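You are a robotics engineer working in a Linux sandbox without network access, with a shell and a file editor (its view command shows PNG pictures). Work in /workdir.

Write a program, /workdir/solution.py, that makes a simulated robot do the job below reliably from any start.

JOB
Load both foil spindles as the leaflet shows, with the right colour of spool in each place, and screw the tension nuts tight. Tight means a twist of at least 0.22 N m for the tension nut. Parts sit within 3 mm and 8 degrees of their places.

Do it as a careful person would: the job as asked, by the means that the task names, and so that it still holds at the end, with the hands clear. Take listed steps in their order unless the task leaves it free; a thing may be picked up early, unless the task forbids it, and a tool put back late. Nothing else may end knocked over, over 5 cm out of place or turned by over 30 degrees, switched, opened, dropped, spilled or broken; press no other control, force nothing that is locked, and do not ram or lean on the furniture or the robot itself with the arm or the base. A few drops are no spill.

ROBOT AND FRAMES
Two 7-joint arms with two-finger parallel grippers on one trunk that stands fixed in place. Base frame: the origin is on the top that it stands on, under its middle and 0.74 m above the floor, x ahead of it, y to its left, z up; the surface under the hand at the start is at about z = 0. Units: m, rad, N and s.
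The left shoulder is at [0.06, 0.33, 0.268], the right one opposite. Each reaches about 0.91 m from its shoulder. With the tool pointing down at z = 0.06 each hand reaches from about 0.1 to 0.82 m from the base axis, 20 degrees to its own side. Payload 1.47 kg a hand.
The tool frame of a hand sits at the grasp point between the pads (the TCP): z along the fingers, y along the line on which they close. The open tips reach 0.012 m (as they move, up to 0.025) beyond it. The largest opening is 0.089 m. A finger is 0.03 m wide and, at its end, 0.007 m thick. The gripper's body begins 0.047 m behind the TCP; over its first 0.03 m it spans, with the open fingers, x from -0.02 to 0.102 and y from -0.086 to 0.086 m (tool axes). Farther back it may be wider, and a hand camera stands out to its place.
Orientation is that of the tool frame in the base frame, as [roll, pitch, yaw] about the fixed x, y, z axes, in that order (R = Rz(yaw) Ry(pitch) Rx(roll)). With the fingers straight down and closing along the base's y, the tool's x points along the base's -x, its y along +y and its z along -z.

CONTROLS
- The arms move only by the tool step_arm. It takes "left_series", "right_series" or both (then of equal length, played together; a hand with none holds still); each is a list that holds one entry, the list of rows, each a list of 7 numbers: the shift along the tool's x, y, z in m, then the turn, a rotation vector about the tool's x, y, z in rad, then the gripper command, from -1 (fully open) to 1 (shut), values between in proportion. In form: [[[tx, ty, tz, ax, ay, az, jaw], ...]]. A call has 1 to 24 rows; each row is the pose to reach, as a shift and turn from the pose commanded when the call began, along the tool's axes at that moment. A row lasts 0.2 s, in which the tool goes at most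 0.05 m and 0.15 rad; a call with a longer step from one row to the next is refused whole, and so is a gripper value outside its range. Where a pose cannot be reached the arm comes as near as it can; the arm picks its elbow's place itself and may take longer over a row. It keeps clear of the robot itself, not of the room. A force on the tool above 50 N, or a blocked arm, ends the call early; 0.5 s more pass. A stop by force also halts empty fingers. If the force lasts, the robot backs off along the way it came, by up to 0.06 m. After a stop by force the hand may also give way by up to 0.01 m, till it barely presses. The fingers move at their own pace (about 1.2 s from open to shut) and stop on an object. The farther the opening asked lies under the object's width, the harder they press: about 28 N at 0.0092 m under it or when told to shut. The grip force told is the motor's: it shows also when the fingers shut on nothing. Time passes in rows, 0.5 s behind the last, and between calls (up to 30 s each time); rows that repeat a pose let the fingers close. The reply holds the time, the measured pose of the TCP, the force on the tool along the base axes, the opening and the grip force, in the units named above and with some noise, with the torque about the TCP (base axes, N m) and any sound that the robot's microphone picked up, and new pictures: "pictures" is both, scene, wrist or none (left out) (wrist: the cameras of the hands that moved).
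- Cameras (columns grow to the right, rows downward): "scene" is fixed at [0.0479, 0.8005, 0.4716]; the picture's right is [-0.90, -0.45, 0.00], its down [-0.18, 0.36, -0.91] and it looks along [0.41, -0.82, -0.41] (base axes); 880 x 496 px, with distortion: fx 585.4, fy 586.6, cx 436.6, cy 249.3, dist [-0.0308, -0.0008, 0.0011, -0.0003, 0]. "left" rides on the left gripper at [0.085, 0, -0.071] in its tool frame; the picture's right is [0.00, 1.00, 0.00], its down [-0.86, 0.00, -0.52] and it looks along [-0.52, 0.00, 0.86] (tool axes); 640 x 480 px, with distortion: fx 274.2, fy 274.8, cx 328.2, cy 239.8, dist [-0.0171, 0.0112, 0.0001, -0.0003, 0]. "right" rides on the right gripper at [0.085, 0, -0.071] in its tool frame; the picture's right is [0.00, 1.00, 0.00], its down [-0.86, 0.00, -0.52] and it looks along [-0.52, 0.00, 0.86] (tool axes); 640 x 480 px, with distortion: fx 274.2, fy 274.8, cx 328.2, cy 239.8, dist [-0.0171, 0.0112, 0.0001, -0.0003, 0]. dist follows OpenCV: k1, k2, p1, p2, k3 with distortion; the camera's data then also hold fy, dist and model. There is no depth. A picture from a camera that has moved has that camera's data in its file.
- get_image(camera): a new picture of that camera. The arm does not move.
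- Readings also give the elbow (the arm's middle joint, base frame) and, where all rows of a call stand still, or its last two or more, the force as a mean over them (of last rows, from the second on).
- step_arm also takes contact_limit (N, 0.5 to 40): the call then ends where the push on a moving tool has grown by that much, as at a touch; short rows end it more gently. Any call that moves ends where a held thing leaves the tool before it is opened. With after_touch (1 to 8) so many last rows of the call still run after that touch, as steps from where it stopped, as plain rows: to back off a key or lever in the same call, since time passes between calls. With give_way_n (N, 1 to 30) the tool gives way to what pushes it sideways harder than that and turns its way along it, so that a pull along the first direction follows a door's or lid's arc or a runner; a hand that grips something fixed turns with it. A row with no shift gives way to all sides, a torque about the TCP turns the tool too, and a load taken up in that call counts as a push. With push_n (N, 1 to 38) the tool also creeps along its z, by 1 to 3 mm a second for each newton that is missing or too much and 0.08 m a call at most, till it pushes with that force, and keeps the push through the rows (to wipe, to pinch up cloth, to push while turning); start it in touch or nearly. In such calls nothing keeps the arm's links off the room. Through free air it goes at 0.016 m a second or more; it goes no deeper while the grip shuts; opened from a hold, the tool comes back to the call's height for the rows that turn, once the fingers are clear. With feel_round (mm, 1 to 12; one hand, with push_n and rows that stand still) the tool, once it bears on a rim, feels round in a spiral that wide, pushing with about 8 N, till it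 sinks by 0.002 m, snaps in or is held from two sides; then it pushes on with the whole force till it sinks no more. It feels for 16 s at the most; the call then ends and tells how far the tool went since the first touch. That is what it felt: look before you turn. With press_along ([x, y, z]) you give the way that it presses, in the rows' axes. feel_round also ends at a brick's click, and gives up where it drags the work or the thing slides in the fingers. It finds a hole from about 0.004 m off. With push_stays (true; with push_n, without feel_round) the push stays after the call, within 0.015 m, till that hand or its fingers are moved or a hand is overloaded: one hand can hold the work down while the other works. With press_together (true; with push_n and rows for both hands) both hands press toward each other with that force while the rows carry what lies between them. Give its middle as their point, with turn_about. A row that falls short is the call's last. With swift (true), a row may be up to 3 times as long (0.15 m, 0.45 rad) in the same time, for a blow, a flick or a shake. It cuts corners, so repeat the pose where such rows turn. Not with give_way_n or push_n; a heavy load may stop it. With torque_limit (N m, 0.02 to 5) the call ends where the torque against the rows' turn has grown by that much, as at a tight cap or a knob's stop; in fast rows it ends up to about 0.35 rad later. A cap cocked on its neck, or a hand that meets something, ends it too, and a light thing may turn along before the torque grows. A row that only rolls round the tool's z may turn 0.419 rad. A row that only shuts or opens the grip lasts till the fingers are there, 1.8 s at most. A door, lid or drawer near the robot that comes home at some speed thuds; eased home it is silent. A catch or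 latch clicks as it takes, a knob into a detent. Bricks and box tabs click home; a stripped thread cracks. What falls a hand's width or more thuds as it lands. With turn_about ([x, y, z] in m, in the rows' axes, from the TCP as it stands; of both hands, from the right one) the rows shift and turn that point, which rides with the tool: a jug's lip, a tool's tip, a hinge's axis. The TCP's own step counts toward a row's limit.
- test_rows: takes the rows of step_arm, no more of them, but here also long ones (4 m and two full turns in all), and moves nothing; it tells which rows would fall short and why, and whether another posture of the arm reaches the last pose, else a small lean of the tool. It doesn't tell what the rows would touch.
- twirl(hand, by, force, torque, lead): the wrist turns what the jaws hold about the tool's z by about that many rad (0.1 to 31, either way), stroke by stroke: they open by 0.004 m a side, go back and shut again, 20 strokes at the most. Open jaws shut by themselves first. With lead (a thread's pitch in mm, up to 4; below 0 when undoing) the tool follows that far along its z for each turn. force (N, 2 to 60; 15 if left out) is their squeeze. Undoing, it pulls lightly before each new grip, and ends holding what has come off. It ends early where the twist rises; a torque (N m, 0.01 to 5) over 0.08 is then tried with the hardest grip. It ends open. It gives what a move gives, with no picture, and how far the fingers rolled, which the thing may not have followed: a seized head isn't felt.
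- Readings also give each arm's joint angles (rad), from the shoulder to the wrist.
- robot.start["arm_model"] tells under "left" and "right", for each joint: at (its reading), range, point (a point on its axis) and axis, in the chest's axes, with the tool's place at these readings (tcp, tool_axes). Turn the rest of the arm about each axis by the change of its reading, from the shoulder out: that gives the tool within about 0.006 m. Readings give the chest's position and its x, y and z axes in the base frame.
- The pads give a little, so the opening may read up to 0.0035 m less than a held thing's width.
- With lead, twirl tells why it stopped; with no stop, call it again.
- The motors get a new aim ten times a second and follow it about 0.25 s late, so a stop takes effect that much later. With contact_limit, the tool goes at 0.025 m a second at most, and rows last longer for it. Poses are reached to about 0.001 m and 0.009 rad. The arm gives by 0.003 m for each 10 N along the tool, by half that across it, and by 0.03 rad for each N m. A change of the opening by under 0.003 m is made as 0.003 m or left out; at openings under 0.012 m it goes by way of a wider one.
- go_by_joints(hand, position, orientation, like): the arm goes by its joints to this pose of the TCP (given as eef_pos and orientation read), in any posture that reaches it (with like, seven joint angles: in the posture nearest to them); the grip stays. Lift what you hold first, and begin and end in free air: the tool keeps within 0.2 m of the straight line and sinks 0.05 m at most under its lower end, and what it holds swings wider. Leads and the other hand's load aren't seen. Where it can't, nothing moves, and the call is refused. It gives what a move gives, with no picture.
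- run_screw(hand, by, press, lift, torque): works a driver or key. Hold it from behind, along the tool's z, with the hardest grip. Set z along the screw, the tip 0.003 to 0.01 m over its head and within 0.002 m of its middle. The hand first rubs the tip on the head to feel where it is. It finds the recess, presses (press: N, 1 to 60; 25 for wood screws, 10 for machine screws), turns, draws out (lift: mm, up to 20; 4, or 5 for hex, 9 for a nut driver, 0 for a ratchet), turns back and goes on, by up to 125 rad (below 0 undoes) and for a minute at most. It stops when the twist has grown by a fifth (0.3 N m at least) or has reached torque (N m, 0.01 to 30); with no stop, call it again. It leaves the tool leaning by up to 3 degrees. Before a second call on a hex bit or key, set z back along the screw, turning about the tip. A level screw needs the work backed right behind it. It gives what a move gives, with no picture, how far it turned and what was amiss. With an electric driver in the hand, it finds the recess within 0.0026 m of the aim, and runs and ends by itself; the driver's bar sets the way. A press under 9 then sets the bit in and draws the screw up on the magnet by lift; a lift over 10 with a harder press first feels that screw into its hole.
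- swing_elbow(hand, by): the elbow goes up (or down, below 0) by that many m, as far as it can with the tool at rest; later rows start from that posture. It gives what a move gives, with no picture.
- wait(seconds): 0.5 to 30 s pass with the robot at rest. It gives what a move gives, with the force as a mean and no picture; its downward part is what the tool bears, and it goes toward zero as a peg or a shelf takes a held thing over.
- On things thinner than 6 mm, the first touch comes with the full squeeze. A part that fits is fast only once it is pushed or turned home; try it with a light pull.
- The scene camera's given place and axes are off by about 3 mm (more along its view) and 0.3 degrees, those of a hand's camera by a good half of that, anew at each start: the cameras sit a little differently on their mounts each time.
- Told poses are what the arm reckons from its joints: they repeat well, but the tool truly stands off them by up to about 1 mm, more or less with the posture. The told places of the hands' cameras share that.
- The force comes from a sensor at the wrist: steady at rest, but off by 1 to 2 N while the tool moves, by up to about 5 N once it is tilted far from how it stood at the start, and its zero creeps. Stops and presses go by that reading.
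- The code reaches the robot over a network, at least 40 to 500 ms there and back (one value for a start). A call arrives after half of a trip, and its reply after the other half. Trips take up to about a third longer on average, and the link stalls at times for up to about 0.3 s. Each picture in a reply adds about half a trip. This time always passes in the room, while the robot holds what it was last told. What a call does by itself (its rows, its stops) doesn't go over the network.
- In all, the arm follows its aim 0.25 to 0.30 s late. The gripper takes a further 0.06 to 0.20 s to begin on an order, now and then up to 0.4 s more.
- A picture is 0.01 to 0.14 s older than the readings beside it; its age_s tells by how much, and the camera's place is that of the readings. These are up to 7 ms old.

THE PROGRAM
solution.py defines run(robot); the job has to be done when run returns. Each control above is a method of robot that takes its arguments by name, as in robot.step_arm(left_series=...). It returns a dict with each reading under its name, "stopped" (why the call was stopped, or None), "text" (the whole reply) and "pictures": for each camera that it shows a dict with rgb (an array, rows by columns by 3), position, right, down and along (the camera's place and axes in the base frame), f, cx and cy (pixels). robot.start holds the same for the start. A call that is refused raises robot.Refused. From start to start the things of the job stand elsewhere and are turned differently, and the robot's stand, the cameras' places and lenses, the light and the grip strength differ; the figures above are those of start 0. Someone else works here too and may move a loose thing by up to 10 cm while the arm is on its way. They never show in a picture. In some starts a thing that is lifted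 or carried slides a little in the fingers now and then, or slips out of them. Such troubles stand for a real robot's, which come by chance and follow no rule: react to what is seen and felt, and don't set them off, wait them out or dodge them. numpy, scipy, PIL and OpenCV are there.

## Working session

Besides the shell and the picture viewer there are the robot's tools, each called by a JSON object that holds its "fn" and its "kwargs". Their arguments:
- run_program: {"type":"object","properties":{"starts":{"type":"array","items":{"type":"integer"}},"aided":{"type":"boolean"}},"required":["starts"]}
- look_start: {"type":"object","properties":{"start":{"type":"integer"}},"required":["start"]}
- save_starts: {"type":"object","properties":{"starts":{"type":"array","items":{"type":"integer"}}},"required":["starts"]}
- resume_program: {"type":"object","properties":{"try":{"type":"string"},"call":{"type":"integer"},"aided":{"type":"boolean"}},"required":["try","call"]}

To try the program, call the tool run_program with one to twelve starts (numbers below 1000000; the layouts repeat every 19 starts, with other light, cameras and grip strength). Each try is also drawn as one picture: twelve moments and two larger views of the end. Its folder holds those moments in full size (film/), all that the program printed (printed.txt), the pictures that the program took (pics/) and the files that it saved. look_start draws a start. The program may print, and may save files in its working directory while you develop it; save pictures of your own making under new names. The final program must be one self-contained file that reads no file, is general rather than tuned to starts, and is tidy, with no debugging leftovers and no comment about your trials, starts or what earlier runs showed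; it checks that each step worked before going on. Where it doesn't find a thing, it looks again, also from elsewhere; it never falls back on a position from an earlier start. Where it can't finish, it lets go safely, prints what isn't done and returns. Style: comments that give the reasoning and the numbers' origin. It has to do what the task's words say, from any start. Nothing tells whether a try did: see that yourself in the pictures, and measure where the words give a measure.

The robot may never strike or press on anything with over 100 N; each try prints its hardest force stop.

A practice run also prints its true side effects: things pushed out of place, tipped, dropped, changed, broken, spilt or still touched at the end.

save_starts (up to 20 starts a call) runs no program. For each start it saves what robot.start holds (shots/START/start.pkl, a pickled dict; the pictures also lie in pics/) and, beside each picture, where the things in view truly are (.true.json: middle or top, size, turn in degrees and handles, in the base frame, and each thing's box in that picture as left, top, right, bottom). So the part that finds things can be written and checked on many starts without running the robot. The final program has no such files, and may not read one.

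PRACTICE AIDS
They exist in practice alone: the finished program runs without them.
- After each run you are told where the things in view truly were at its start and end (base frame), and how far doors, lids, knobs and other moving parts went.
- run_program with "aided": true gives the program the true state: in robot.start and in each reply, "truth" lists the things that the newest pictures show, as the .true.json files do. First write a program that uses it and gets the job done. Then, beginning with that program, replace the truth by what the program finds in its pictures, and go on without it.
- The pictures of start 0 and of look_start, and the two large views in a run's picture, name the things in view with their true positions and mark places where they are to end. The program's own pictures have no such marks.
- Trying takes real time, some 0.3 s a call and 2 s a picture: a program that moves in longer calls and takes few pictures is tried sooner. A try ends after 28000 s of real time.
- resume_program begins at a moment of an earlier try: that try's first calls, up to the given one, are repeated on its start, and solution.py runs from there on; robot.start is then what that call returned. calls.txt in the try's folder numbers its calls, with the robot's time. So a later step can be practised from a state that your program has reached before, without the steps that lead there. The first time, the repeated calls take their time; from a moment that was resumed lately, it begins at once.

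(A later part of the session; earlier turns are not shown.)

```bash
cd /workdir && cat src/60_job.py | sed -n 330,640p
```

```text
    def plan_draw(self, part):
        """The best way to pinch a part, or None, and the shift that brings it into the open."""
        space = self.space(self.arms[0], None, work=part.pose.p)
        shifts = DRAW * np.array([level(heading) for heading in HEADINGS])
        track = part.pose.p * [1, 1, 0.5] + np.linspace(shifts / 4, shifts, 4)
        gaps = np.min([solid.distance(track) for solid in (*space.solids, *space.trunk, *space.chain.column)], 0)
        shift, ways = shifts[gaps.sum(0).argmax()], []
        for (held, places), arm in product(ways_to_pinch(part), self.arms):
            paths = [(top, low, low.shifted(shift)) for (top, low), _ in (self.path(held, place) for place in places)]
            ways += self.ways_down(arm, held, places, paths, arm.joints)
        return min(ways, key=COST, default=None), shift

    # ---- Taking and leaving ----

    def check_grip(self, arm):
        if arm.held and not arm.grips(arm.held.kind):
            kind, arm.held, self.last_seen = arm.held.kind, None, arm.pose.p
            self.room.tumbled.add(kind)
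            arm.set_opening(2 * kind.radius + SLACK)
            raise Trouble(f"the {kind.name} is not in the fingers")

    def go_over(self, approach):
        """Bring the hand to the top of an approach, and look from there."""
        self.tried.append(approach.posture)
        self.reach_out(approach.arm, approach.posture)
        return self.look(approach.arm)

    def confirm(self, arm, held, place):
        """The two ends of the way down to a place that has just been measured, if the arm
        can go that way from here."""
        path, fall = self.path(held, place)
        clearance = self.work_space(arm, held, place).sweep(arm.joints[None], [path[-2:]])[0]
        if clearance < 0 or fall > 1.2 * LONGEST_FALL:
            raise Trouble(f"the way down for the {held.kind.name} is not free")
        return path[-2:]

    def pick(self, approach):
        arm, held, kind, room = approach.arm, approach.held, approach.held.kind, self.room
        self.last_seen = approach.place.p
        part = room.find_again(self.go_over(approach), kind, approach.place)
        if not part:
            raise Trouble(f"the {kind.name} is not as it was seen before")
        top, low = self.confirm(arm, held, part.pose)
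        arm.opening = 2 * kind.radius + SLACK
        arm.move(top)
        try:
            if not arm.move(low, step=0.005, contact_limit=TOUCH, pictures="wrist"):
                raise Trouble(f"the fingers met something over the {kind.name}")
            view, sideways = self.look(arm), low.R[:, 1]
            steepness = unit(view.camera.p - part.pose.p)[2]    # a level look tells no distance
            ways = freedom(0.006 * np.array([sideways, steepness * np.cross(sideways, UP)]))
            match = fit(view, kind, part.pose, ways)
            if match.score < PRESENT or norm(match.pose.p - part.pose.p) > 0.005:
                raise Trouble(f"the {kind.name} is no longer between the fingers")
            middle = arm.pose.into(match.pose.p) * [1, 0, 1]      # shutting centres it
            arm.set_opening(0)
            room.loose.remove(part)
            arm.held = Part(kind, Pose(middle, held.pose.R))
            self.check_grip(arm)
        finally:
            arm.move(top, step=0.02)
        self.check_grip(arm)

    def let_go(self, arm, **options):
        kind, arm.held = arm.held.kind, None
        arm.set_opening(2 * kind.radius + SLACK, **options)

    def set_down(self, arm, tilts, seat=None):
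        """Leave the held part on the table, at the first of these tilts that can be done."""
        approach = next(filter(None, (self.approach_table(arm, arm.held, tilt, arm.joints, seat)
                                      for tilt in tilts)), None)
        if not approach:
            raise Trouble(f"there is no place to set the {arm.held.kind.name} down")
        held, place = arm.held, approach.place
        self.room.watch(self.go_over(approach))
        if any(part.solid.distance(place.p) < held.kind.radius + 0.005 for part in self.room.loose):
            raise Trouble("the place for setting down is taken")
        top, low = self.confirm(arm, held, place)
        arm.move(top)
        try:
            arm.move(low.shifted(-0.001 * UP), step=0.005, contact_limit=TOUCH)
            self.check_grip(arm)
            self.let_go(arm)
            self.room.loose.append(Part(held.kind, place))
        finally:
            arm.move(top)

    def lower(self, arm, height):
        """Lead the held part down its spindle until the tool is at this height. Where it
        lands on the tip, the shaft's shoulder or a hub, it feels round for the way on. The
        rows are shorter at first, as the part may start out in touch."""
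        # Caught there, a nut is 6 mm too high and any other part 12 mm or more.
        tolerance = 0.0025 if arm.held.kind is NUT else 0.005
        for _ in range(6):
            for end, step in ((arm.aim.p[2] - 0.03, 0.0025), (0, 0.005)):
                if arm.aim.p[2] < height or not arm.go_to_height(max(end, height - MM), step=step, contact_limit=PUSH):
                    break
            self.check_grip(arm)
            reached = arm.pose.p[2]
            if reached < height + tolerance:
                return
            arm.move(rest=2, push_n=6, feel_round=4, press_along=(-UP @ arm.aim.R).tolist())
            self.check_grip(arm)
            if arm.pose.p[2] > reached - 0.0015:
                break
        raise Trouble(f"the {arm.held.kind.name} sticks {(arm.pose.p[2] - height) / MM:.0f} mm over its seat")

    def find_tip(self, view, spindle):
        """Where a spindle's tip is. The plate tells it within 3 mm, the tip itself better."""
        room = self.room
        plate_seen = room.measure_stand(view)
        tip = Pose(room.foot(spindle) + Stand.TIP * UP, np.eye(3))
        match = fit(view, Stud, tip, on_table(0.004), [part.solid for part in room.stacks[spindle]])
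        if match.score > (0.25 if plate_seen else 0.3):
            return match.pose.p
        if plate_seen:
            return tip.p
        self.search(lambda views: views and room.measure_stand(views[-1]), near=room.stand.p)
        raise Trouble("the stand was not to be seen where it had been")

    def thread(self, approach, seat):
        """Put the held part on its spindle, and tell whether it is then seen in its seat.
        Part and tip are measured in one picture, so most of the camera's and the arm's
        errors drop out."""
        arm, held = approach.arm, approach.held
        tip = self.find_tip(self.go_over(approach), seat.spindle)
        top, low = self.confirm(arm, held, Pose(np.r_[tip[:2], seat.height], approach.place.R))
        self.last_seen = tip
        arm.settle(top.shifted(-0.009 * UP))
        try:
            self.check_grip(arm)
            self.lower(arm, low.p[2])
            self.let_go(arm, pictures="wrist")
            return self.accept(seat, self.fit_on_spindle(fit, self.look(arm), seat), PRESENT)
        finally:
            arm.go_to_height(top.p[2])

    def fit_on_spindle(self, fitter, view, seat):
        foot = self.room.foot(seat.spindle)
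        return fitter(view, seat.kind, Pose(foot + seat.height * UP, attitude(0, seat.tilt)),
                      freedom(np.diag([0.002, 0.002, 0.012])), [Rod(foot, foot + Stand.TIP * UP, Stand.SHAFT)])

    def accept(self, seat, match, least_score):
        """Count a seat as filled if the fit shows its part there. A spool that had stayed on
        a hub would be 12 mm too high; a view from above tells heights to about 6 mm."""
        part = Part(seat.kind, Pose(self.room.foot(seat.spindle) + seat.height * UP, match.pose.R))
        filled = (match.score > least_score and abs(match.pose.p[2] - seat.height) < 0.009
                  and abs(part.tilt - seat.tilt) < 0.1)
        if filled:
            self.room.stacks[seat.spindle].append(part)
        return filled

    def inspect(self, seat):
        """Look down a spindle for a part that was last over it. Tells whether it is in its
        seat. One that hangs higher up or upside down counts as loose, to be taken off again."""
        view = self.go_over(self.approach_nut(seat.spindle))
        self.room.measure_stand(view)
        tilts = (0, np.pi) if seat.kind is NUT else (seat.tilt,)    # only a nut's ends look alike
        matches = [max((self.fit_on_spindle(fit_part, view, replace(seat, height=height, tilt=tilt))
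                        for tilt in tilts), key=AGREEMENT)
                   for height in np.arange(seat.height, Stand.TIP + seat.kind.height, 0.02)]
        if self.accept(seat, matches[0], 0.28):
            return True
        best = max(matches, key=EVIDENCE)
        if best.score > FOUND:
            self.room.note([Part(seat.kind, best.pose, best.evidence)])
        return False

    def fetch(self, seat):
        """Get a part for this seat into a hand. Parts that are the right way up come first."""
        kind, room = seat.kind, self.room
        self.search(lambda views: not self.missing(kind), near=self.last_seen)
        if self.missing(kind):
            room.tumbled.add(kind)
        parts = [part for part in room.loose if part.kind is kind]
        parts = [part for part in parts if abs(part.tilt - seat.tilt) < 0.1] or parts
        if not parts:
            raise Trouble(f"no {kind.name} is to be seen")
        approach = self.plan_pick(parts, seat)
        if not approach:    # it may have been seen wrongly, so it has to be found anew
            self.last_seen = parts[0].pose.p
            room.loose.remove(parts[0])
            raise Trouble(f"no way to take the {kind.name}")
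        self.pick(approach)

    def load(self, seat):
        """One try at filling a seat, from whatever state the last try left."""
        if not any(arm.held for arm in self.arms):
            near = self.last_seen is not None and norm((self.last_seen - self.room.foot(seat.spindle))[:2]) < 0.06
            if near and self.inspect(seat):
                return
            self.fetch(seat)
        arm = next(arm for arm in self.arms if arm.held)
        if arm.held.kind is not seat.kind:
            self.set_down(arm, arm.held.kind.rests())
            raise Trouble("another part was in the way")
        approach = self.approach_seat(arm, arm.held, seat, arm.joints)
        if not approach:
            self.set_down(arm, self.tilts_toward(seat), seat)
            raise Trouble(f"the {seat.kind.name} needs another grip")
        if not self.thread(approach, seat):
            raise Trouble(f"the {seat.kind.name} is not to be seen in its place")

    # ---- The nuts ----

    def approach_nut(self, spindle):
        """The way straight down to a spindle's nut that leaves the longest stroke for turning."""
        places, usable = ways_to_leave(NUT_HOLD, self.room.foot(spindle) + NUT_START * UP, 0), []
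        paths = [self.path(NUT_HOLD, place)[0][-2:] for place in places]
        sink = paths[0][0].p[2] - paths[0][1].p[2]
        for arm in self.arms:
            space = self.work_space(arm, NUT_HOLD, places[0])
            ways = self.ways_down(arm, NUT_HOLD, places, paths, arm.joints)[:12]
            if ways:
                q = np.array([way.posture for way in ways])
                strokes = space.roll_room(q, 1, sink) + space.roll_room(q, -1, sink)
                usable += [replace(way, cost=way.cost + 12 / stroke)
                           for way, stroke in zip(ways, strokes) if stroke > 0.7]
        if not usable:
            raise Trouble("no room to turn the nut")
        return min(usable, key=COST)

    def spin(self, arm, space, nut, angle):
        """Turn a nut with a light grip, stroke by stroke, by this angle or until it is stiff."""
        sense, left, width = np.sign(angle), abs(angle), 2 * NUT.radius
        while left > 0:
            arm.roll(-sense * space.roll_room(arm.joints[None], -sense)[0], then=width - LIGHT_GRIP)
            before, stroke = arm.aim, min(space.roll_room(arm.joints[None], sense)[0], left + 0.5)
            if stroke < 0.5:
                raise Trouble("no room to turn the nut")
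            free = arm.roll(sense * stroke, lead=PITCH, then=width + NUT_SLACK, torque_limit=STIFF if sense > 0 else 1)
            if not free:
                stroke = (sense * turn_vector(before.R.T @ arm.aim.R)[2] + 0.1) % (2 * np.pi) - 0.1
                arm.set_opening(width + NUT_SLACK)
            nut.pose.p[2] = np.clip(nut.pose.p[2] - sense * stroke * PITCH / (2 * np.pi), NUT_HOME, NUT_START)
            left = (left - stroke) * free

    @staticmethod
    def tighten(arm, space, torque):
        """One slow stroke with the full grip. Tells whether the nut withstood this torque."""
        arm.roll(-min(space.roll_room(arm.joints[None], -1)[0], 0.6), then=0)
        arm.move(rest=2)    # the twist from shutting on the knurls dies away
        withstood = not arm.roll(0.58, rate=0.025, torque_limit=torque)
        arm.set_opening(2 * NUT.radius + NUT_SLACK)
        return withstood

    def screw(self, seat):
        """Run a nut down its stud, then tighten it with the full grip."""
        nut, approach = self.room.stacks[seat.spindle][-1], self.approach_nut(seat.spindle)
        arm, view = approach.arm, self.go_over(approach)
        self.room.measure_stand(view)
        match = fit(view, NUT, nut.pose, on_table(0.003))
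        if match.score < PRESENT:
            self.search(lambda views: views and self.room.measure_stand(views[-1]), near=self.room.stand.p)
            raise Trouble("the nut is not to be seen on its stud")
        place = Pose(match.pose.p, approach.place.R)
        top, low = self.confirm(arm, NUT_HOLD, place)
        space, width = self.work_space(arm, NUT_HOLD, place), 2 * NUT.radius
        arm.opening = width + NUT_SLACK
        arm.move(top)
        try:
            if not arm.move(low, step=0.005, contact_limit=TOUCH):
                raise Trouble("the fingers met something over the nut")
            for _ in range(2):
                self.spin(arm, space, nut, 2 * np.pi * ((nut.pose.p[2] - NUT_HOME) / PITCH + 1))
                if nut.pose.p[2] < NUT_HOME + PITCH:
                    break
            else:   # stiff well before the spring: a crossed thread is undone, not forced
                self.spin(arm, space, nut, 2 * np.pi * (nut.pose.p[2] - NUT_START) / PITCH - 1)
                raise Trouble("the nut got stiff too early")
            if not any(self.tighten(arm, space, TIGHT) for _ in range(3)):
                raise Trouble("the nut is not tight yet")
            self.tighten(arm, space, FIRM)
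        finally:
            arm.set_opening(width + SLACK)
            arm.go_to_height(top.p[2])

    # ---- All together ----

    def persist(self, name, step, *args):
        """Try a step until it works. Each try starts from what is seen and felt then, so even
        a refused call or a computation that fails on an odd picture is worth another."""
        self.tried, self.last_seen = [], None
        for _ in range(TRIES):
            try:
                step(*args)
                return True
            except Exception as trouble:
                print(f"{name}: {trouble}")
        return False

    def clear(self, arm):
        if arm.held:
            self.set_down(arm, arm.held.kind.rests())
        self.park(arm)

    def run(self):
        steps = [("finding the things", self.first_survey)]
        for seat in seats():
            steps.append((f"putting the {seat}", self.load, seat))
            if seat.kind is NUT:
                steps.append((f"tightening the {seat}", self.screw, seat))
        while steps and self.persist(*steps[0]):
            steps.pop(0)
        for arm in self.arms:
            self.persist(f"clearing the {arm.side} hand", self.clear, arm)
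        print("Not done: " + "; ".join(step[0] for step in steps) if steps else "Both spindles are loaded and tight.")


def run(robot):
    Job(robot).run()
```

```bash
cd /workdir && cat src/55_holds.py src/50_control.py src/35_find.py
```

```text
# --------------------------------------------------------------------------------------
# Ways to hold a part
# --------------------------------------------------------------------------------------

# The fingers always close level, across a part's rim. The hand may lean: then a spindle
# passes in front of the gripper's body, and a part can be led much farther down it. Beyond
# -45 degrees the camera would meet the table, beyond 62 the plug box.
LEANS = np.radians([40, 0, 58, 20, 49, -30, -43])
LEAN_RANGE = np.radians([-45, 62])
SLACK = 0.018       # the fingers open this much wider than the part


def end_tilt(slant, tilt):
    """A hold keeps its `slant`, the sum of the hand's lean and the part's tilt toward the
    same heading. Gives the sign of a tilt at which the hand's lean is usable, or None."""
    usable = [t for t in (tilt, -tilt) if LEAN_RANGE[0] < wrap(slant - t) < LEAN_RANGE[1]]
    return min(usable, key=lambda t: abs(wrap(slant - t)), default=None)


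def slant_of(held):
    return np.arctan2(held.pose.R[0, 2], -held.pose.R[2, 2])


def design_hold(kind, slant, tilts):
    """The part in the tool frame, placed so that the pads cover its rim well (18 mm of it
    are enough) and no deeper than that needs, while their corners stay 1.5 mm over
    whatever bears the part at each of the tilts. None if they would miss the rim."""
    R, tip = np.diag([1, -1, -1]) @ turn([0, slant, 0]), fingertip(2 * kind.radius)
    middles = lattice(-0.04, 0.04, 0, 0.05, 0.5 * MM).reshape(-1, 3)[:, [0, 2, 1]]
    rim = middles[:, None] + np.linspace(*kind.rim, 20)[:, None] * R[:, 2]
    inside = np.minimum(PAD_HALF - MM - np.abs(rim[..., 0]), tip - rim[..., 2])
    covered = np.clip(inside / (4 * MM), 0, 1).mean(1) * np.ptp(kind.rim)
    merit = np.minimum(covered, 0.018) + 0.03 * middles[:, 2] - 0.005 * np.abs(middles[:, 0])
    for tilt in tilts:
        up = R @ attitude(0, tilt)[2]
        corner = tip * up[2] - PAD_HALF * abs(up[0]) - middles @ up
        hub_sinks = upright(tilt) and kind in (CONE, DOUBLE)    # into the spool below
        bearing = (kind.rim * np.cos(tilt)).min() if hub_sinks else -kind.depth(tilt)
        merit[corner < bearing + 1.5 * MM] = -1
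    best = merit.argmax()
    return Part(kind, Pose(middles[best], R)) if covered[best] > 1.5 * MM else None


def ways_to_take(part, tilt):
    """Holds with which a part can be taken as it lies and brought to this tilt, each with
    the poses of the part's frame that fit the hold; a standing part has one per heading."""
    x, y, _ = part.pose.R[:, 2]
    forms = [(HEADINGS, part.tilt)]
    if not upright(part.tilt):
        forms = [([np.arctan2(y, x)], part.tilt), ([np.arctan2(-y, -x)], -part.tilt)]
        forms += [(heading, start + np.pi) for heading, start in forms if part.kind.two_way]
    for lean, (headings, start) in product(LEANS, forms):
        end = end_tilt(lean + start, tilt)
        held = end is not None and design_hold(part.kind, lean + start, (start, end))
        if held:
            yield held, [Pose(part.pose.p, attitude(heading, start)) for heading in headings]


def ways_to_pinch(part):
    """Rough holds that only serve to shift a part: the fingers close on it from any side at
    which it fits between them, with their corners 3 mm over the ground. An upright hand
    keeps 7 mm back from the middle, so as not to reach past even the smallest part."""
    kind = part.kind
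    places = [flat_pose(*part.pose.p[:2], heading, part.pose.p[2]) for heading in HEADINGS]
    places = [place for place in places
              if np.abs(place.into(part.pose.out(kind.circles[:, :3]))[:, 1]).max() < kind.radius + SLACK / 4]
    for lean in LEANS[LEANS >= 0]:
        R = tool_axes(0, lean)
        tips = np.array([PAD_HALF * lean - 7 * MM, 0, PAD_HALF * np.sin(lean) + 3 * MM - kind.depth(part.tilt)])
        yield Part(kind, Pose(tips - fingertip(0.02) * R[:, 2], R).inverse()), places


def ways_to_leave(held, point, tilt):
    """The poses in which a held part can be left at this point with this tilt."""
    end = end_tilt(slant_of(held), tilt)
    return [] if end is None else [Pose(point, attitude(heading, end)) for heading in HEADINGS]


def lowest_on_spindle(held, place):
    """How low the middle of a part can be led before the hand nears the spindle's tip."""
    balls = hand_balls(2 * held.kind.radius)
    centres = (place @ held.pose.inverse()).out(balls[:, :3]) - place.p
    reach = balls[:, 3] + 6 * MM
    over = (norm(centres[:, :2]) < reach + Stand.SHAFT) & (balls[:, 2] < -0.05)    # not the fingers
    return Stand.TIP - (centres[:, 2] - reach)[over].min(initial=1.0)


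# --------------------------------------------------------------------------------------
# Driving an arm
# --------------------------------------------------------------------------------------

class Trouble(Exception):
    """A step did not work; the caller looks again and decides what to try next."""


class Arm:
    """One arm: its latest readings, and moves given as poses in the base frame."""

    def __init__(self, robot, side):
        self.robot, self.side, self.reply = robot, side, robot.start
        chest = Pose(np.array(self.reply["chest position"]), np.transpose(self.reply["chest axes"]))
        self.chain = Chain(self.reply["arm_model"][side], chest)
        self.aim = self.pose            # rows count from the pose last commanded
        self.opening = MAX_OPENING      # the opening last commanded
        self.held = None                # the part in the hand, with its pose in the tool frame
        self.mounts = []                # measurements of the camera's pose in the tool frame
        self.table_tone = None          # how the table looks to this camera

    def read(self, name):
        return np.array(self.reply[f"{self.side}_{name}"], float)

    @property
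    def pose(self):
        return Pose(self.read("eef_pos"),
                    Rotation.from_euler("xyz", self.read("orientation")).as_matrix())

    @property
    def joints(self):
        return self.read("joint angles")

    @property
    def width(self):
        return float(self.read("gripper_width"))

    def grips(self, kind):
        """Whether the opening fits this kind; it may read 3.5 mm less, as the pads give."""
        return -4 * MM < self.width - 2 * kind.radius < 2 * MM

    def view(self, hiders):
        """The picture in the last reply, or else a new one, taken at rest."""
        if self.side not in (self.reply.get("pictures") or {}):
            self.move(rest=1, pictures="wrist")
        picture, tool = self.reply["pictures"][self.side], self.pose
        told = View(picture)
        if not self.mounts:
            fingers = np.median(pick_pixels(told.tones, told.project(tool.out(Fingers.FACES))[None])[0], 0)
            self.table_tone = told.common_tone(told.common_tone(fingers + TABLE_OVER_FINGERS, 0.05), 0.04)
        # The told place of the camera is about 2 mm off, too much for a 1 mm fit. The open
        # fingers show where it truly sits on the hand.
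        if self.width > MAX_OPENING - MM or not self.mounts:
            fingers = fit(told, Fingers, tool, freedom(0.005 * tool.R.T), pull=0.01)
            self.mounts.append(fingers.pose.inverse() @ told.camera)
        return View(picture, tool @ self.mount, Fingers.hiders(tool, self.width) + hiders, self.table_tone)

    @property
    def mount(self):
        return Pose(np.median([mount.p for mount in self.mounts], 0),
                    Rotation.from_matrix([mount.R for mount in self.mounts]).mean().as_matrix())

    def move(self, *targets, step=0.04, swing=0.13, rest=0, **options):
        """Go straight through the target poses, `step` metres and `swing` radians a row at
        most, and stand still for `rest` rows. Tells whether it got there unstopped."""
        poses, at = [], self.aim
        for target in targets:
            count = int(max(norm(target.p - at.p) / step,
                            norm(turn_vector(at.R.T @ target.R)) / swing)) + 1
            poses += [at.toward(target, k / count) for k in range(1, count + 1)]
            at = target
        poses += [at] * rest
        for first in range(0, len(poses), 24):
            rows = [(*self.aim.into(pose.p), *turn_vector(self.aim.R.T @ pose.R), self.opening)
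                    for pose in poses[first:first + 24]]
            if not self.play(rows, **options):
                return False
        return True

    def play(self, rows, **options):
        """Run rows of a shift, a turn and an opening. Tells whether they ran unstopped."""
        series = [[*map(float, row[:6]), float(1 - 2 * row[6] / MAX_OPENING)] for row in rows]
        self.reply = self.robot.step_arm(**{f"{self.side}_series": [series]}, **options)
        stopped, end = self.reply["stopped"], self.aim @ Pose(np.array(rows[-1][:3]), turn(rows[-1][3:6]))
        if not stopped and "push_n" not in options:
            self.aim, self.opening = end, rows[-1][6]
        elif stopped and "on the row's line" in stopped:
            way = unit(end.p - self.aim.p)
            self.aim = self.aim.shifted(way * (way @ (self.pose.p - self.aim.p)))
        else:
            self.aim = self.pose
        return not stopped

    def roll(self, angle, rate=0.4, lead=0.0, then=None, **options):
        """Roll about the tool's z, going ahead by `lead` a turn, and `then` set the opening."""
        angles = np.linspace(0, angle, int(abs(angle) / rate) + 2)[1:]
        rows = [(0, 0, lead * a / (2 * np.pi), 0, 0, a, self.opening) for a in angles]
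        return self.play(rows if then is None else [*rows, (*rows[-1][:6], then)], **options)

    def settle(self, target):
        """Come down to a pose from just above it. The joints' friction leaves the tool up to
        1 mm aside, so the last step makes up for that."""
        self.move(target.shifted(0.009 * UP), target.shifted(0.003 * UP), rest=1)
        self.move(target.shifted((self.aim.p - self.pose.p) * [1, 1, 0]))

    def set_opening(self, opening, **options):
        self.opening = opening
        self.move(rest=1, **options)

    def go_to_height(self, z, **options):
        return self.move(self.aim.shifted((z - self.aim.p[2]) * UP), **options)

    def go(self, q):
        """Go to a posture by joints. Tells whether the robot set out."""
        target = self.chain.pose(q)
        try:
            self.reply = self.robot.go_by_joints(
                hand=self.side, position=target.p.tolist(), like=q.tolist(),
                orientation=Rotation.from_matrix(target.R).as_euler("xyz").tolist())
        except self.robot.Refused:
            return False
        self.aim = self.pose if self.reply["stopped"] else target
        return True


# --------------------------------------------------------------------------------------
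# Finding things in a picture
# --------------------------------------------------------------------------------------

SIGHT = 0.62        # beyond this distance the smallest part is under 11 pixels wide
FOUND = 0.38        # a fit's score: about twice what a search finds anywhere (see Match)
PRESENT = 0.2       # enough for a part right where it is expected; knurls blur its outline


class Table:
    """The table top, as the rectangle round all that has been seen of it."""

    def __init__(self):
        self.cells = lattice(-1, 1, -1, 1, 0.008)
        self.bare, self.seen = np.zeros((2, *self.cells.shape[:2]), int)    # counts of pictures
        self.box = Box(flat_pose(0, 0, 0), np.array([0.05, 0.05, 9]))

    def add(self, view):
        cells = self.cells.reshape(-1, 3)
        seen = view.shows(cells) & (unit(cells - view.camera.p)[:, 2] < -0.35)
        seen = seen.reshape(self.seen.shape)
        bare = np.uint8(seen & (pick_pixels(view.mask("table"), view.project(self.cells)) > 0.9))
        # Specks, and the thin fringe where a wall takes on the table's colour, don't count.
        self.bare += cv2.morphologyEx(bare, cv2.MORPH_OPEN, np.ones((5, 5)))
        self.seen += seen
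        count, labels, stats, _ = cv2.connectedComponentsWithStats(np.uint8(self.bare > 0.4 * self.seen))
        if count < 2:
            return
        top = labels == 1 + stats[1:, cv2.CC_STAT_AREA].argmax()
        rim = self.cells[top & (cv2.dilate(np.uint8(self.seen * ~top > 0), None) > 0)]

        def extent(points, yaw):
            return np.sort(flat_pose(0, 0, yaw).into(points)[:, :2], 0)[[4, -5]]

        def on_sides(yaw):
            local = flat_pose(0, 0, yaw).into(rim)[:, None, :2]
            return np.exp(-((local - extent(rim, yaw)) / 0.01) ** 2).sum()

        yaw = max(np.radians(np.arange(-45, 45, 0.5)), key=on_sides) if len(rim) > 20 else 0.0
        low, high = extent(self.cells[top], yaw)
        middle = flat_pose(0, 0, yaw) @ flat_pose(*(low + high) / 2, 0)
        self.box = Box(middle, np.r_[(high - low) / 2, 9])

    def places(self, pitch, beyond=0.0, z=0.0):
        """A grid of points over the table."""
        x, y, _ = self.box.half + beyond
        return self.box.pose.out(lattice(-x, x, -y, y, pitch, z))

    def walls(self, feet):
        """Each edge of the table is taken for a wall, except the one that the robot stands
        at: there the elbows may go 0.45 m behind the mast. The shoulders have room to turn."""
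        feet = self.box.pose.into(feet)[:, :2]
        sides = np.array([np.minimum(-self.box.half[:2], feet.min(0) - 0.16),
                          np.maximum(self.box.half[:2], feet.max(0) + 0.16)])
        mast = self.box.pose.into(np.zeros(3))[:2]
        end, axis = np.unravel_index(np.abs(sides - mast).argmin(), (2, 2))
        sides[end, axis] = mast[axis] + (0.45 if end else -0.45)
        return Walls(self.box.pose @ flat_pose(*sides.mean(0), 0), np.r_[np.ptp(sides, axis=0) / 2, 9])


def locate(view, shape, hiders=()):
    """Find the stand or the leaflet. Each has a teal rectangle, whose long side is level:
    every teal blob of about its size is tried for it, both ways round. The shape's
    coloured patches must all show, which also tells its front from its back."""
    _, labels, stats, _ = cv2.connectedComponentsWithStats(
        cv2.morphologyEx(np.uint8(view.mask("teal")), cv2.MORPH_OPEN, None))
    matches = [Match(None)]
    for label in 1 + np.flatnonzero(stats[1:, cv2.CC_STAT_AREA] > 300):
        blob = view.on_plane(np.argwhere(labels == label)[::3, ::-1], shape.TEAL_MIDDLE[2])
        (x, y), (long, short), angle = cv2.minAreaRect(np.float32(blob[:, :2]))
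        if not 0.8 < max(long, short) / shape.TEAL_LENGTH < 1.6:
            continue
        for yaw in np.radians(angle + 90 * (short > long) + np.array([0, 180])):
            pose = flat_pose(x, y, yaw) @ flat_pose(*-shape.TEAL_MIDDLE[:2], 0)
            match = fit(view, shape, pose, on_table(0.02, 0.08), hiders)
            shares = [view.share(match.pose.out(patch.reshape(-1, 3)), *colours, hiders=hiders)
                      for patch, colours in shape.PATCHES]
            if match.score > FOUND and min(shares) > 0.1:
                matches.append(match)
    return max(matches, key=EVIDENCE)


def skin_share(view, kind, pose, colours, hiders):
    """The share of a part's surface in sight that has one of these colours."""
    skin = kind.skin[kind.in_sight(pose.into(view.camera.p), kind.skin)]
    return view.share(pose.out(skin), *colours, hiders=hiders)


def fit_part(view, kind, pose, ways, hiders=(), pull=0.03):
    """Fit a part, and lower its score where too little of it has the right colour."""
    match = fit(view, kind, pose, ways, hiders, pull)
    match.score *= min(1.0, skin_share(view, kind, match.pose, kind.colours, hiders) / 0.4)
    return match


def colour_spots(view, kind, table, hiders):
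    """Places on the table where a part-sized patch has this kind's colour."""
    pitch, colours, height = 0.004, kind.colours, 0.7 * kind.height
    if kind is SILVER:      # its side mirrors the table; only its top and brown core stand out
        colours, height = (*colours, "cork"), kind.height
    cells = table.places(pitch, z=height)
    mask = pick_pixels(view.mask(*colours), view.project(cells))
    size = kind.radius / pitch
    spots = cv2.GaussianBlur(mask, (0, 0), 0.7 * size) - cv2.GaussianBlur(mask, (0, 0), 1.6 * size)
    peaks = cells[(spots > 0.13) & (spots == cv2.dilate(spots, np.ones((int(size) * 2 + 1,) * 2)))]
    return peaks[view.shows(peaks, hiders) & (table.box.distance(peaks) < -0.005)
                 & (norm(peaks - view.camera.p) < SIGHT)]


def find_parts(view, kind, table, hiders, ground, tumbled):
    """The parts of a kind that a picture shows. Parts stand on either end, unless they have
    `tumbled`: then each side is tried too, every 30 degrees round. `ground` gives the
    height of what lies under a place."""
    found = []
    for spot in colour_spots(view, kind, table, hiders):
        spot, matches = view.on_plane(view.project(spot), ground(spot) + spot[2])[0], []
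        for tilt in kind.rests():
            lying = not upright(tilt)
            place = np.r_[spot[:2], ground(spot) + kind.depth(tilt)]
            for heading in HEADINGS[::2] if lying else [0]:
                if tumbled or not lying:
                    matches.append(fit_part(view, kind, Pose(place, attitude(heading, tilt)),
                                            on_table(0.012, 0.3 * lying), hiders))
        best = max(matches, key=EVIDENCE)
        if best.score > FOUND and best.seen > 0.75:
            found.append(Part(kind, best.pose, best.evidence))
    return found


class Room:
    """What is known about the table and the things on it."""

    def __init__(self):
        self.table = Table()
        self.fixtures = {Stand: Match(None), Leaflet: Match(None)}
        self.loose = []
        self.stacks = ([], [])      # the parts that sit rightly on each spindle
        self.tumbled = set()        # kinds of which one may have fallen over
        self.unread = []            # pictures not yet searched for parts

    @property
    def stand(self):
        return self.fixtures[Stand].pose

    @property
    def furnished(self):
        return all(match.pose for match in self.fixtures.values())

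    def foot(self, spindle):
        return self.stand.out(Stand.FEET[spindle])

    def spindle_at(self, point):
        return next((i for i in (0, 1) if norm((point - self.foot(i))[:2]) < 0.012), None)

    def ground(self, point):
        return Stand.TOP * (np.abs(self.stand.into(point)[:2]) < Stand.HALF).all()

    def spindles(self, but=None):
        """Solids for the spindles and what they carry."""
        return [solid for i in (0, 1) if i != but and self.stand for solid in (
            Rod(self.foot(i), self.foot(i) + Stand.TIP * UP, Stand.SHAFT),
            *(part.solid for part in self.stacks[i]))]

    def leaflet(self):
        return [Leaflet.solid(pose) for pose in [self.fixtures[Leaflet].pose] if pose]

    def obstacles(self, work=None):
        """All solids, except those at the point where the hand is to work."""
        spindle = None if work is None else self.spindle_at(work)
        plate = [Box(self.stand, (*Stand.HALF, Stand.TOP))] if self.stand and spindle is None else []
        return [*plate, *self.leaflet(), *self.spindles(but=spindle),
                *(part.solid for part in self.loose if work is None or norm(part.pose.p - work) > 0.01)]

    def measure_stand(self, view):
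        """Fit the plate near its known place. Tells whether the picture shows it there."""
        hiders = [*self.leaflet(), *self.spindles(), *(part.solid for part in self.loose)]
        match = fit(view, Stand, self.stand, on_table(0.008, 0.03), hiders)
        if match.score <= FOUND:
            self.set_stand(Match(self.stand))   # any later sight of it counts more than this
        elif match.seen > 0.25:
            self.set_stand(match)
        return match.score > FOUND

    def set_stand(self, match):
        for part in [*self.stacks[0], *self.stacks[1]]:
            part.pose = match.pose @ self.stand.inverse() @ part.pose
        self.fixtures[Stand] = match

    def survey(self, view):
        """Learn about the table, the stand and the leaflet from a picture. A fixture takes
        the place that the best picture gave, unless it now plainly stands elsewhere."""
        self.table.add(view)
        for shape, known in self.fixtures.items():
            match = locate(view, shape)
            if match.evidence > known.evidence or (
                    match.evidence > 0.5 * known.evidence and norm(match.pose.p - known.pose.p) > 0.01):
                self.set_stand(match) if shape is Stand else self.fixtures.update({shape: match})

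    def note(self, seen):
        """Take in the parts seen in one picture. Two can't be in one place: the better evidence
        wins, the newer a bit sooner. Each sight of another kind also wears a known part's
        evidence down, so one misleading picture can't stand: glare makes gold look silver."""
        def rivals(part, others):
            return [other for other in others if norm((other.pose.p - part.pose.p)[:2])
                    < 0.7 * (other.kind.radius + part.kind.radius)]

        for part in [part for part in seen if part is max(rivals(part, seen), key=EVIDENCE)]:
            known = rivals(part, self.loose)
            if all(part.evidence > 0.75 * other.evidence for other in known):
                self.loose = [other for other in self.loose if other not in known] + [part]
            for other in known:
                if other.kind is not part.kind:
                    other.evidence -= part.evidence

    def watch(self, view):
        """Bring the loose parts up to date. This waits until the leaflet is known, since
        the parts drawn on it look much like the real ones."""
        self.unread.append(view)
        while self.furnished and self.unread:
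            view, hiders = self.unread.pop(0), self.leaflet() + self.spindles()
            self.loose = [part for part in self.loose if not self.gone(view, part, hiders)]
            self.note([part for kind in KINDS for part in
                       find_parts(view, kind, self.table, hiders, self.ground, kind in self.tumbled)])

    def find_again(self, view, kind, place):
        """The part that a close picture shows in this place and this way round, or None.
        What was known of it no longer counts, since somebody may have moved it."""
        self.loose = [part for part in self.loose if norm(part.pose.p - place.p) > 0.01]
        self.watch(view)
        ways, hiders = on_table(0.012, 0.2 * (abs(place.R[2, 2]) < 0.99)), self.leaflet() + self.spindles()
        side_on = abs(unit(view.camera.p - place.p) @ place.R[:, 2]) < 0.5

        def merit(match):
            # Seen along the bore, only faint edges tell which way round it is, so here they all
            # count. From the side, a shadow can pass for a hub, but it has the table's colour.
            return match.agreement * (1 - side_on * skin_share(view, kind, match.pose, ["table"], hiders))

        match = max((fit(view, kind, Pose(place.p, R), ways, hiders)
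                     for R in (place.R, place.R * [1, -1, -1])), key=merit)
        if match.score > PRESENT:
            self.note([Part(kind, match.pose, match.evidence)])
        for part in self.loose:
            agree = part.pose.R[:, 2] @ place.R[:, 2]
            if part.kind is kind and norm(part.pose.p - place.p) < 0.015 and (
                    abs(agree) if kind.two_way else agree) > 0.9:
                part.pose = Pose(part.pose.p, turn_onto(place.R[:, 2], np.sign(agree) * part.pose.R[:, 2]) @ place.R)
                return part
        return None

    @staticmethod
    def gone(view, part, hiders):
        skin = part.pose.out(part.kind.skin)
        return view.shows(skin, hiders).mean() > 0.7 and view.share(skin, "table", hiders=hiders) > 0.8
```

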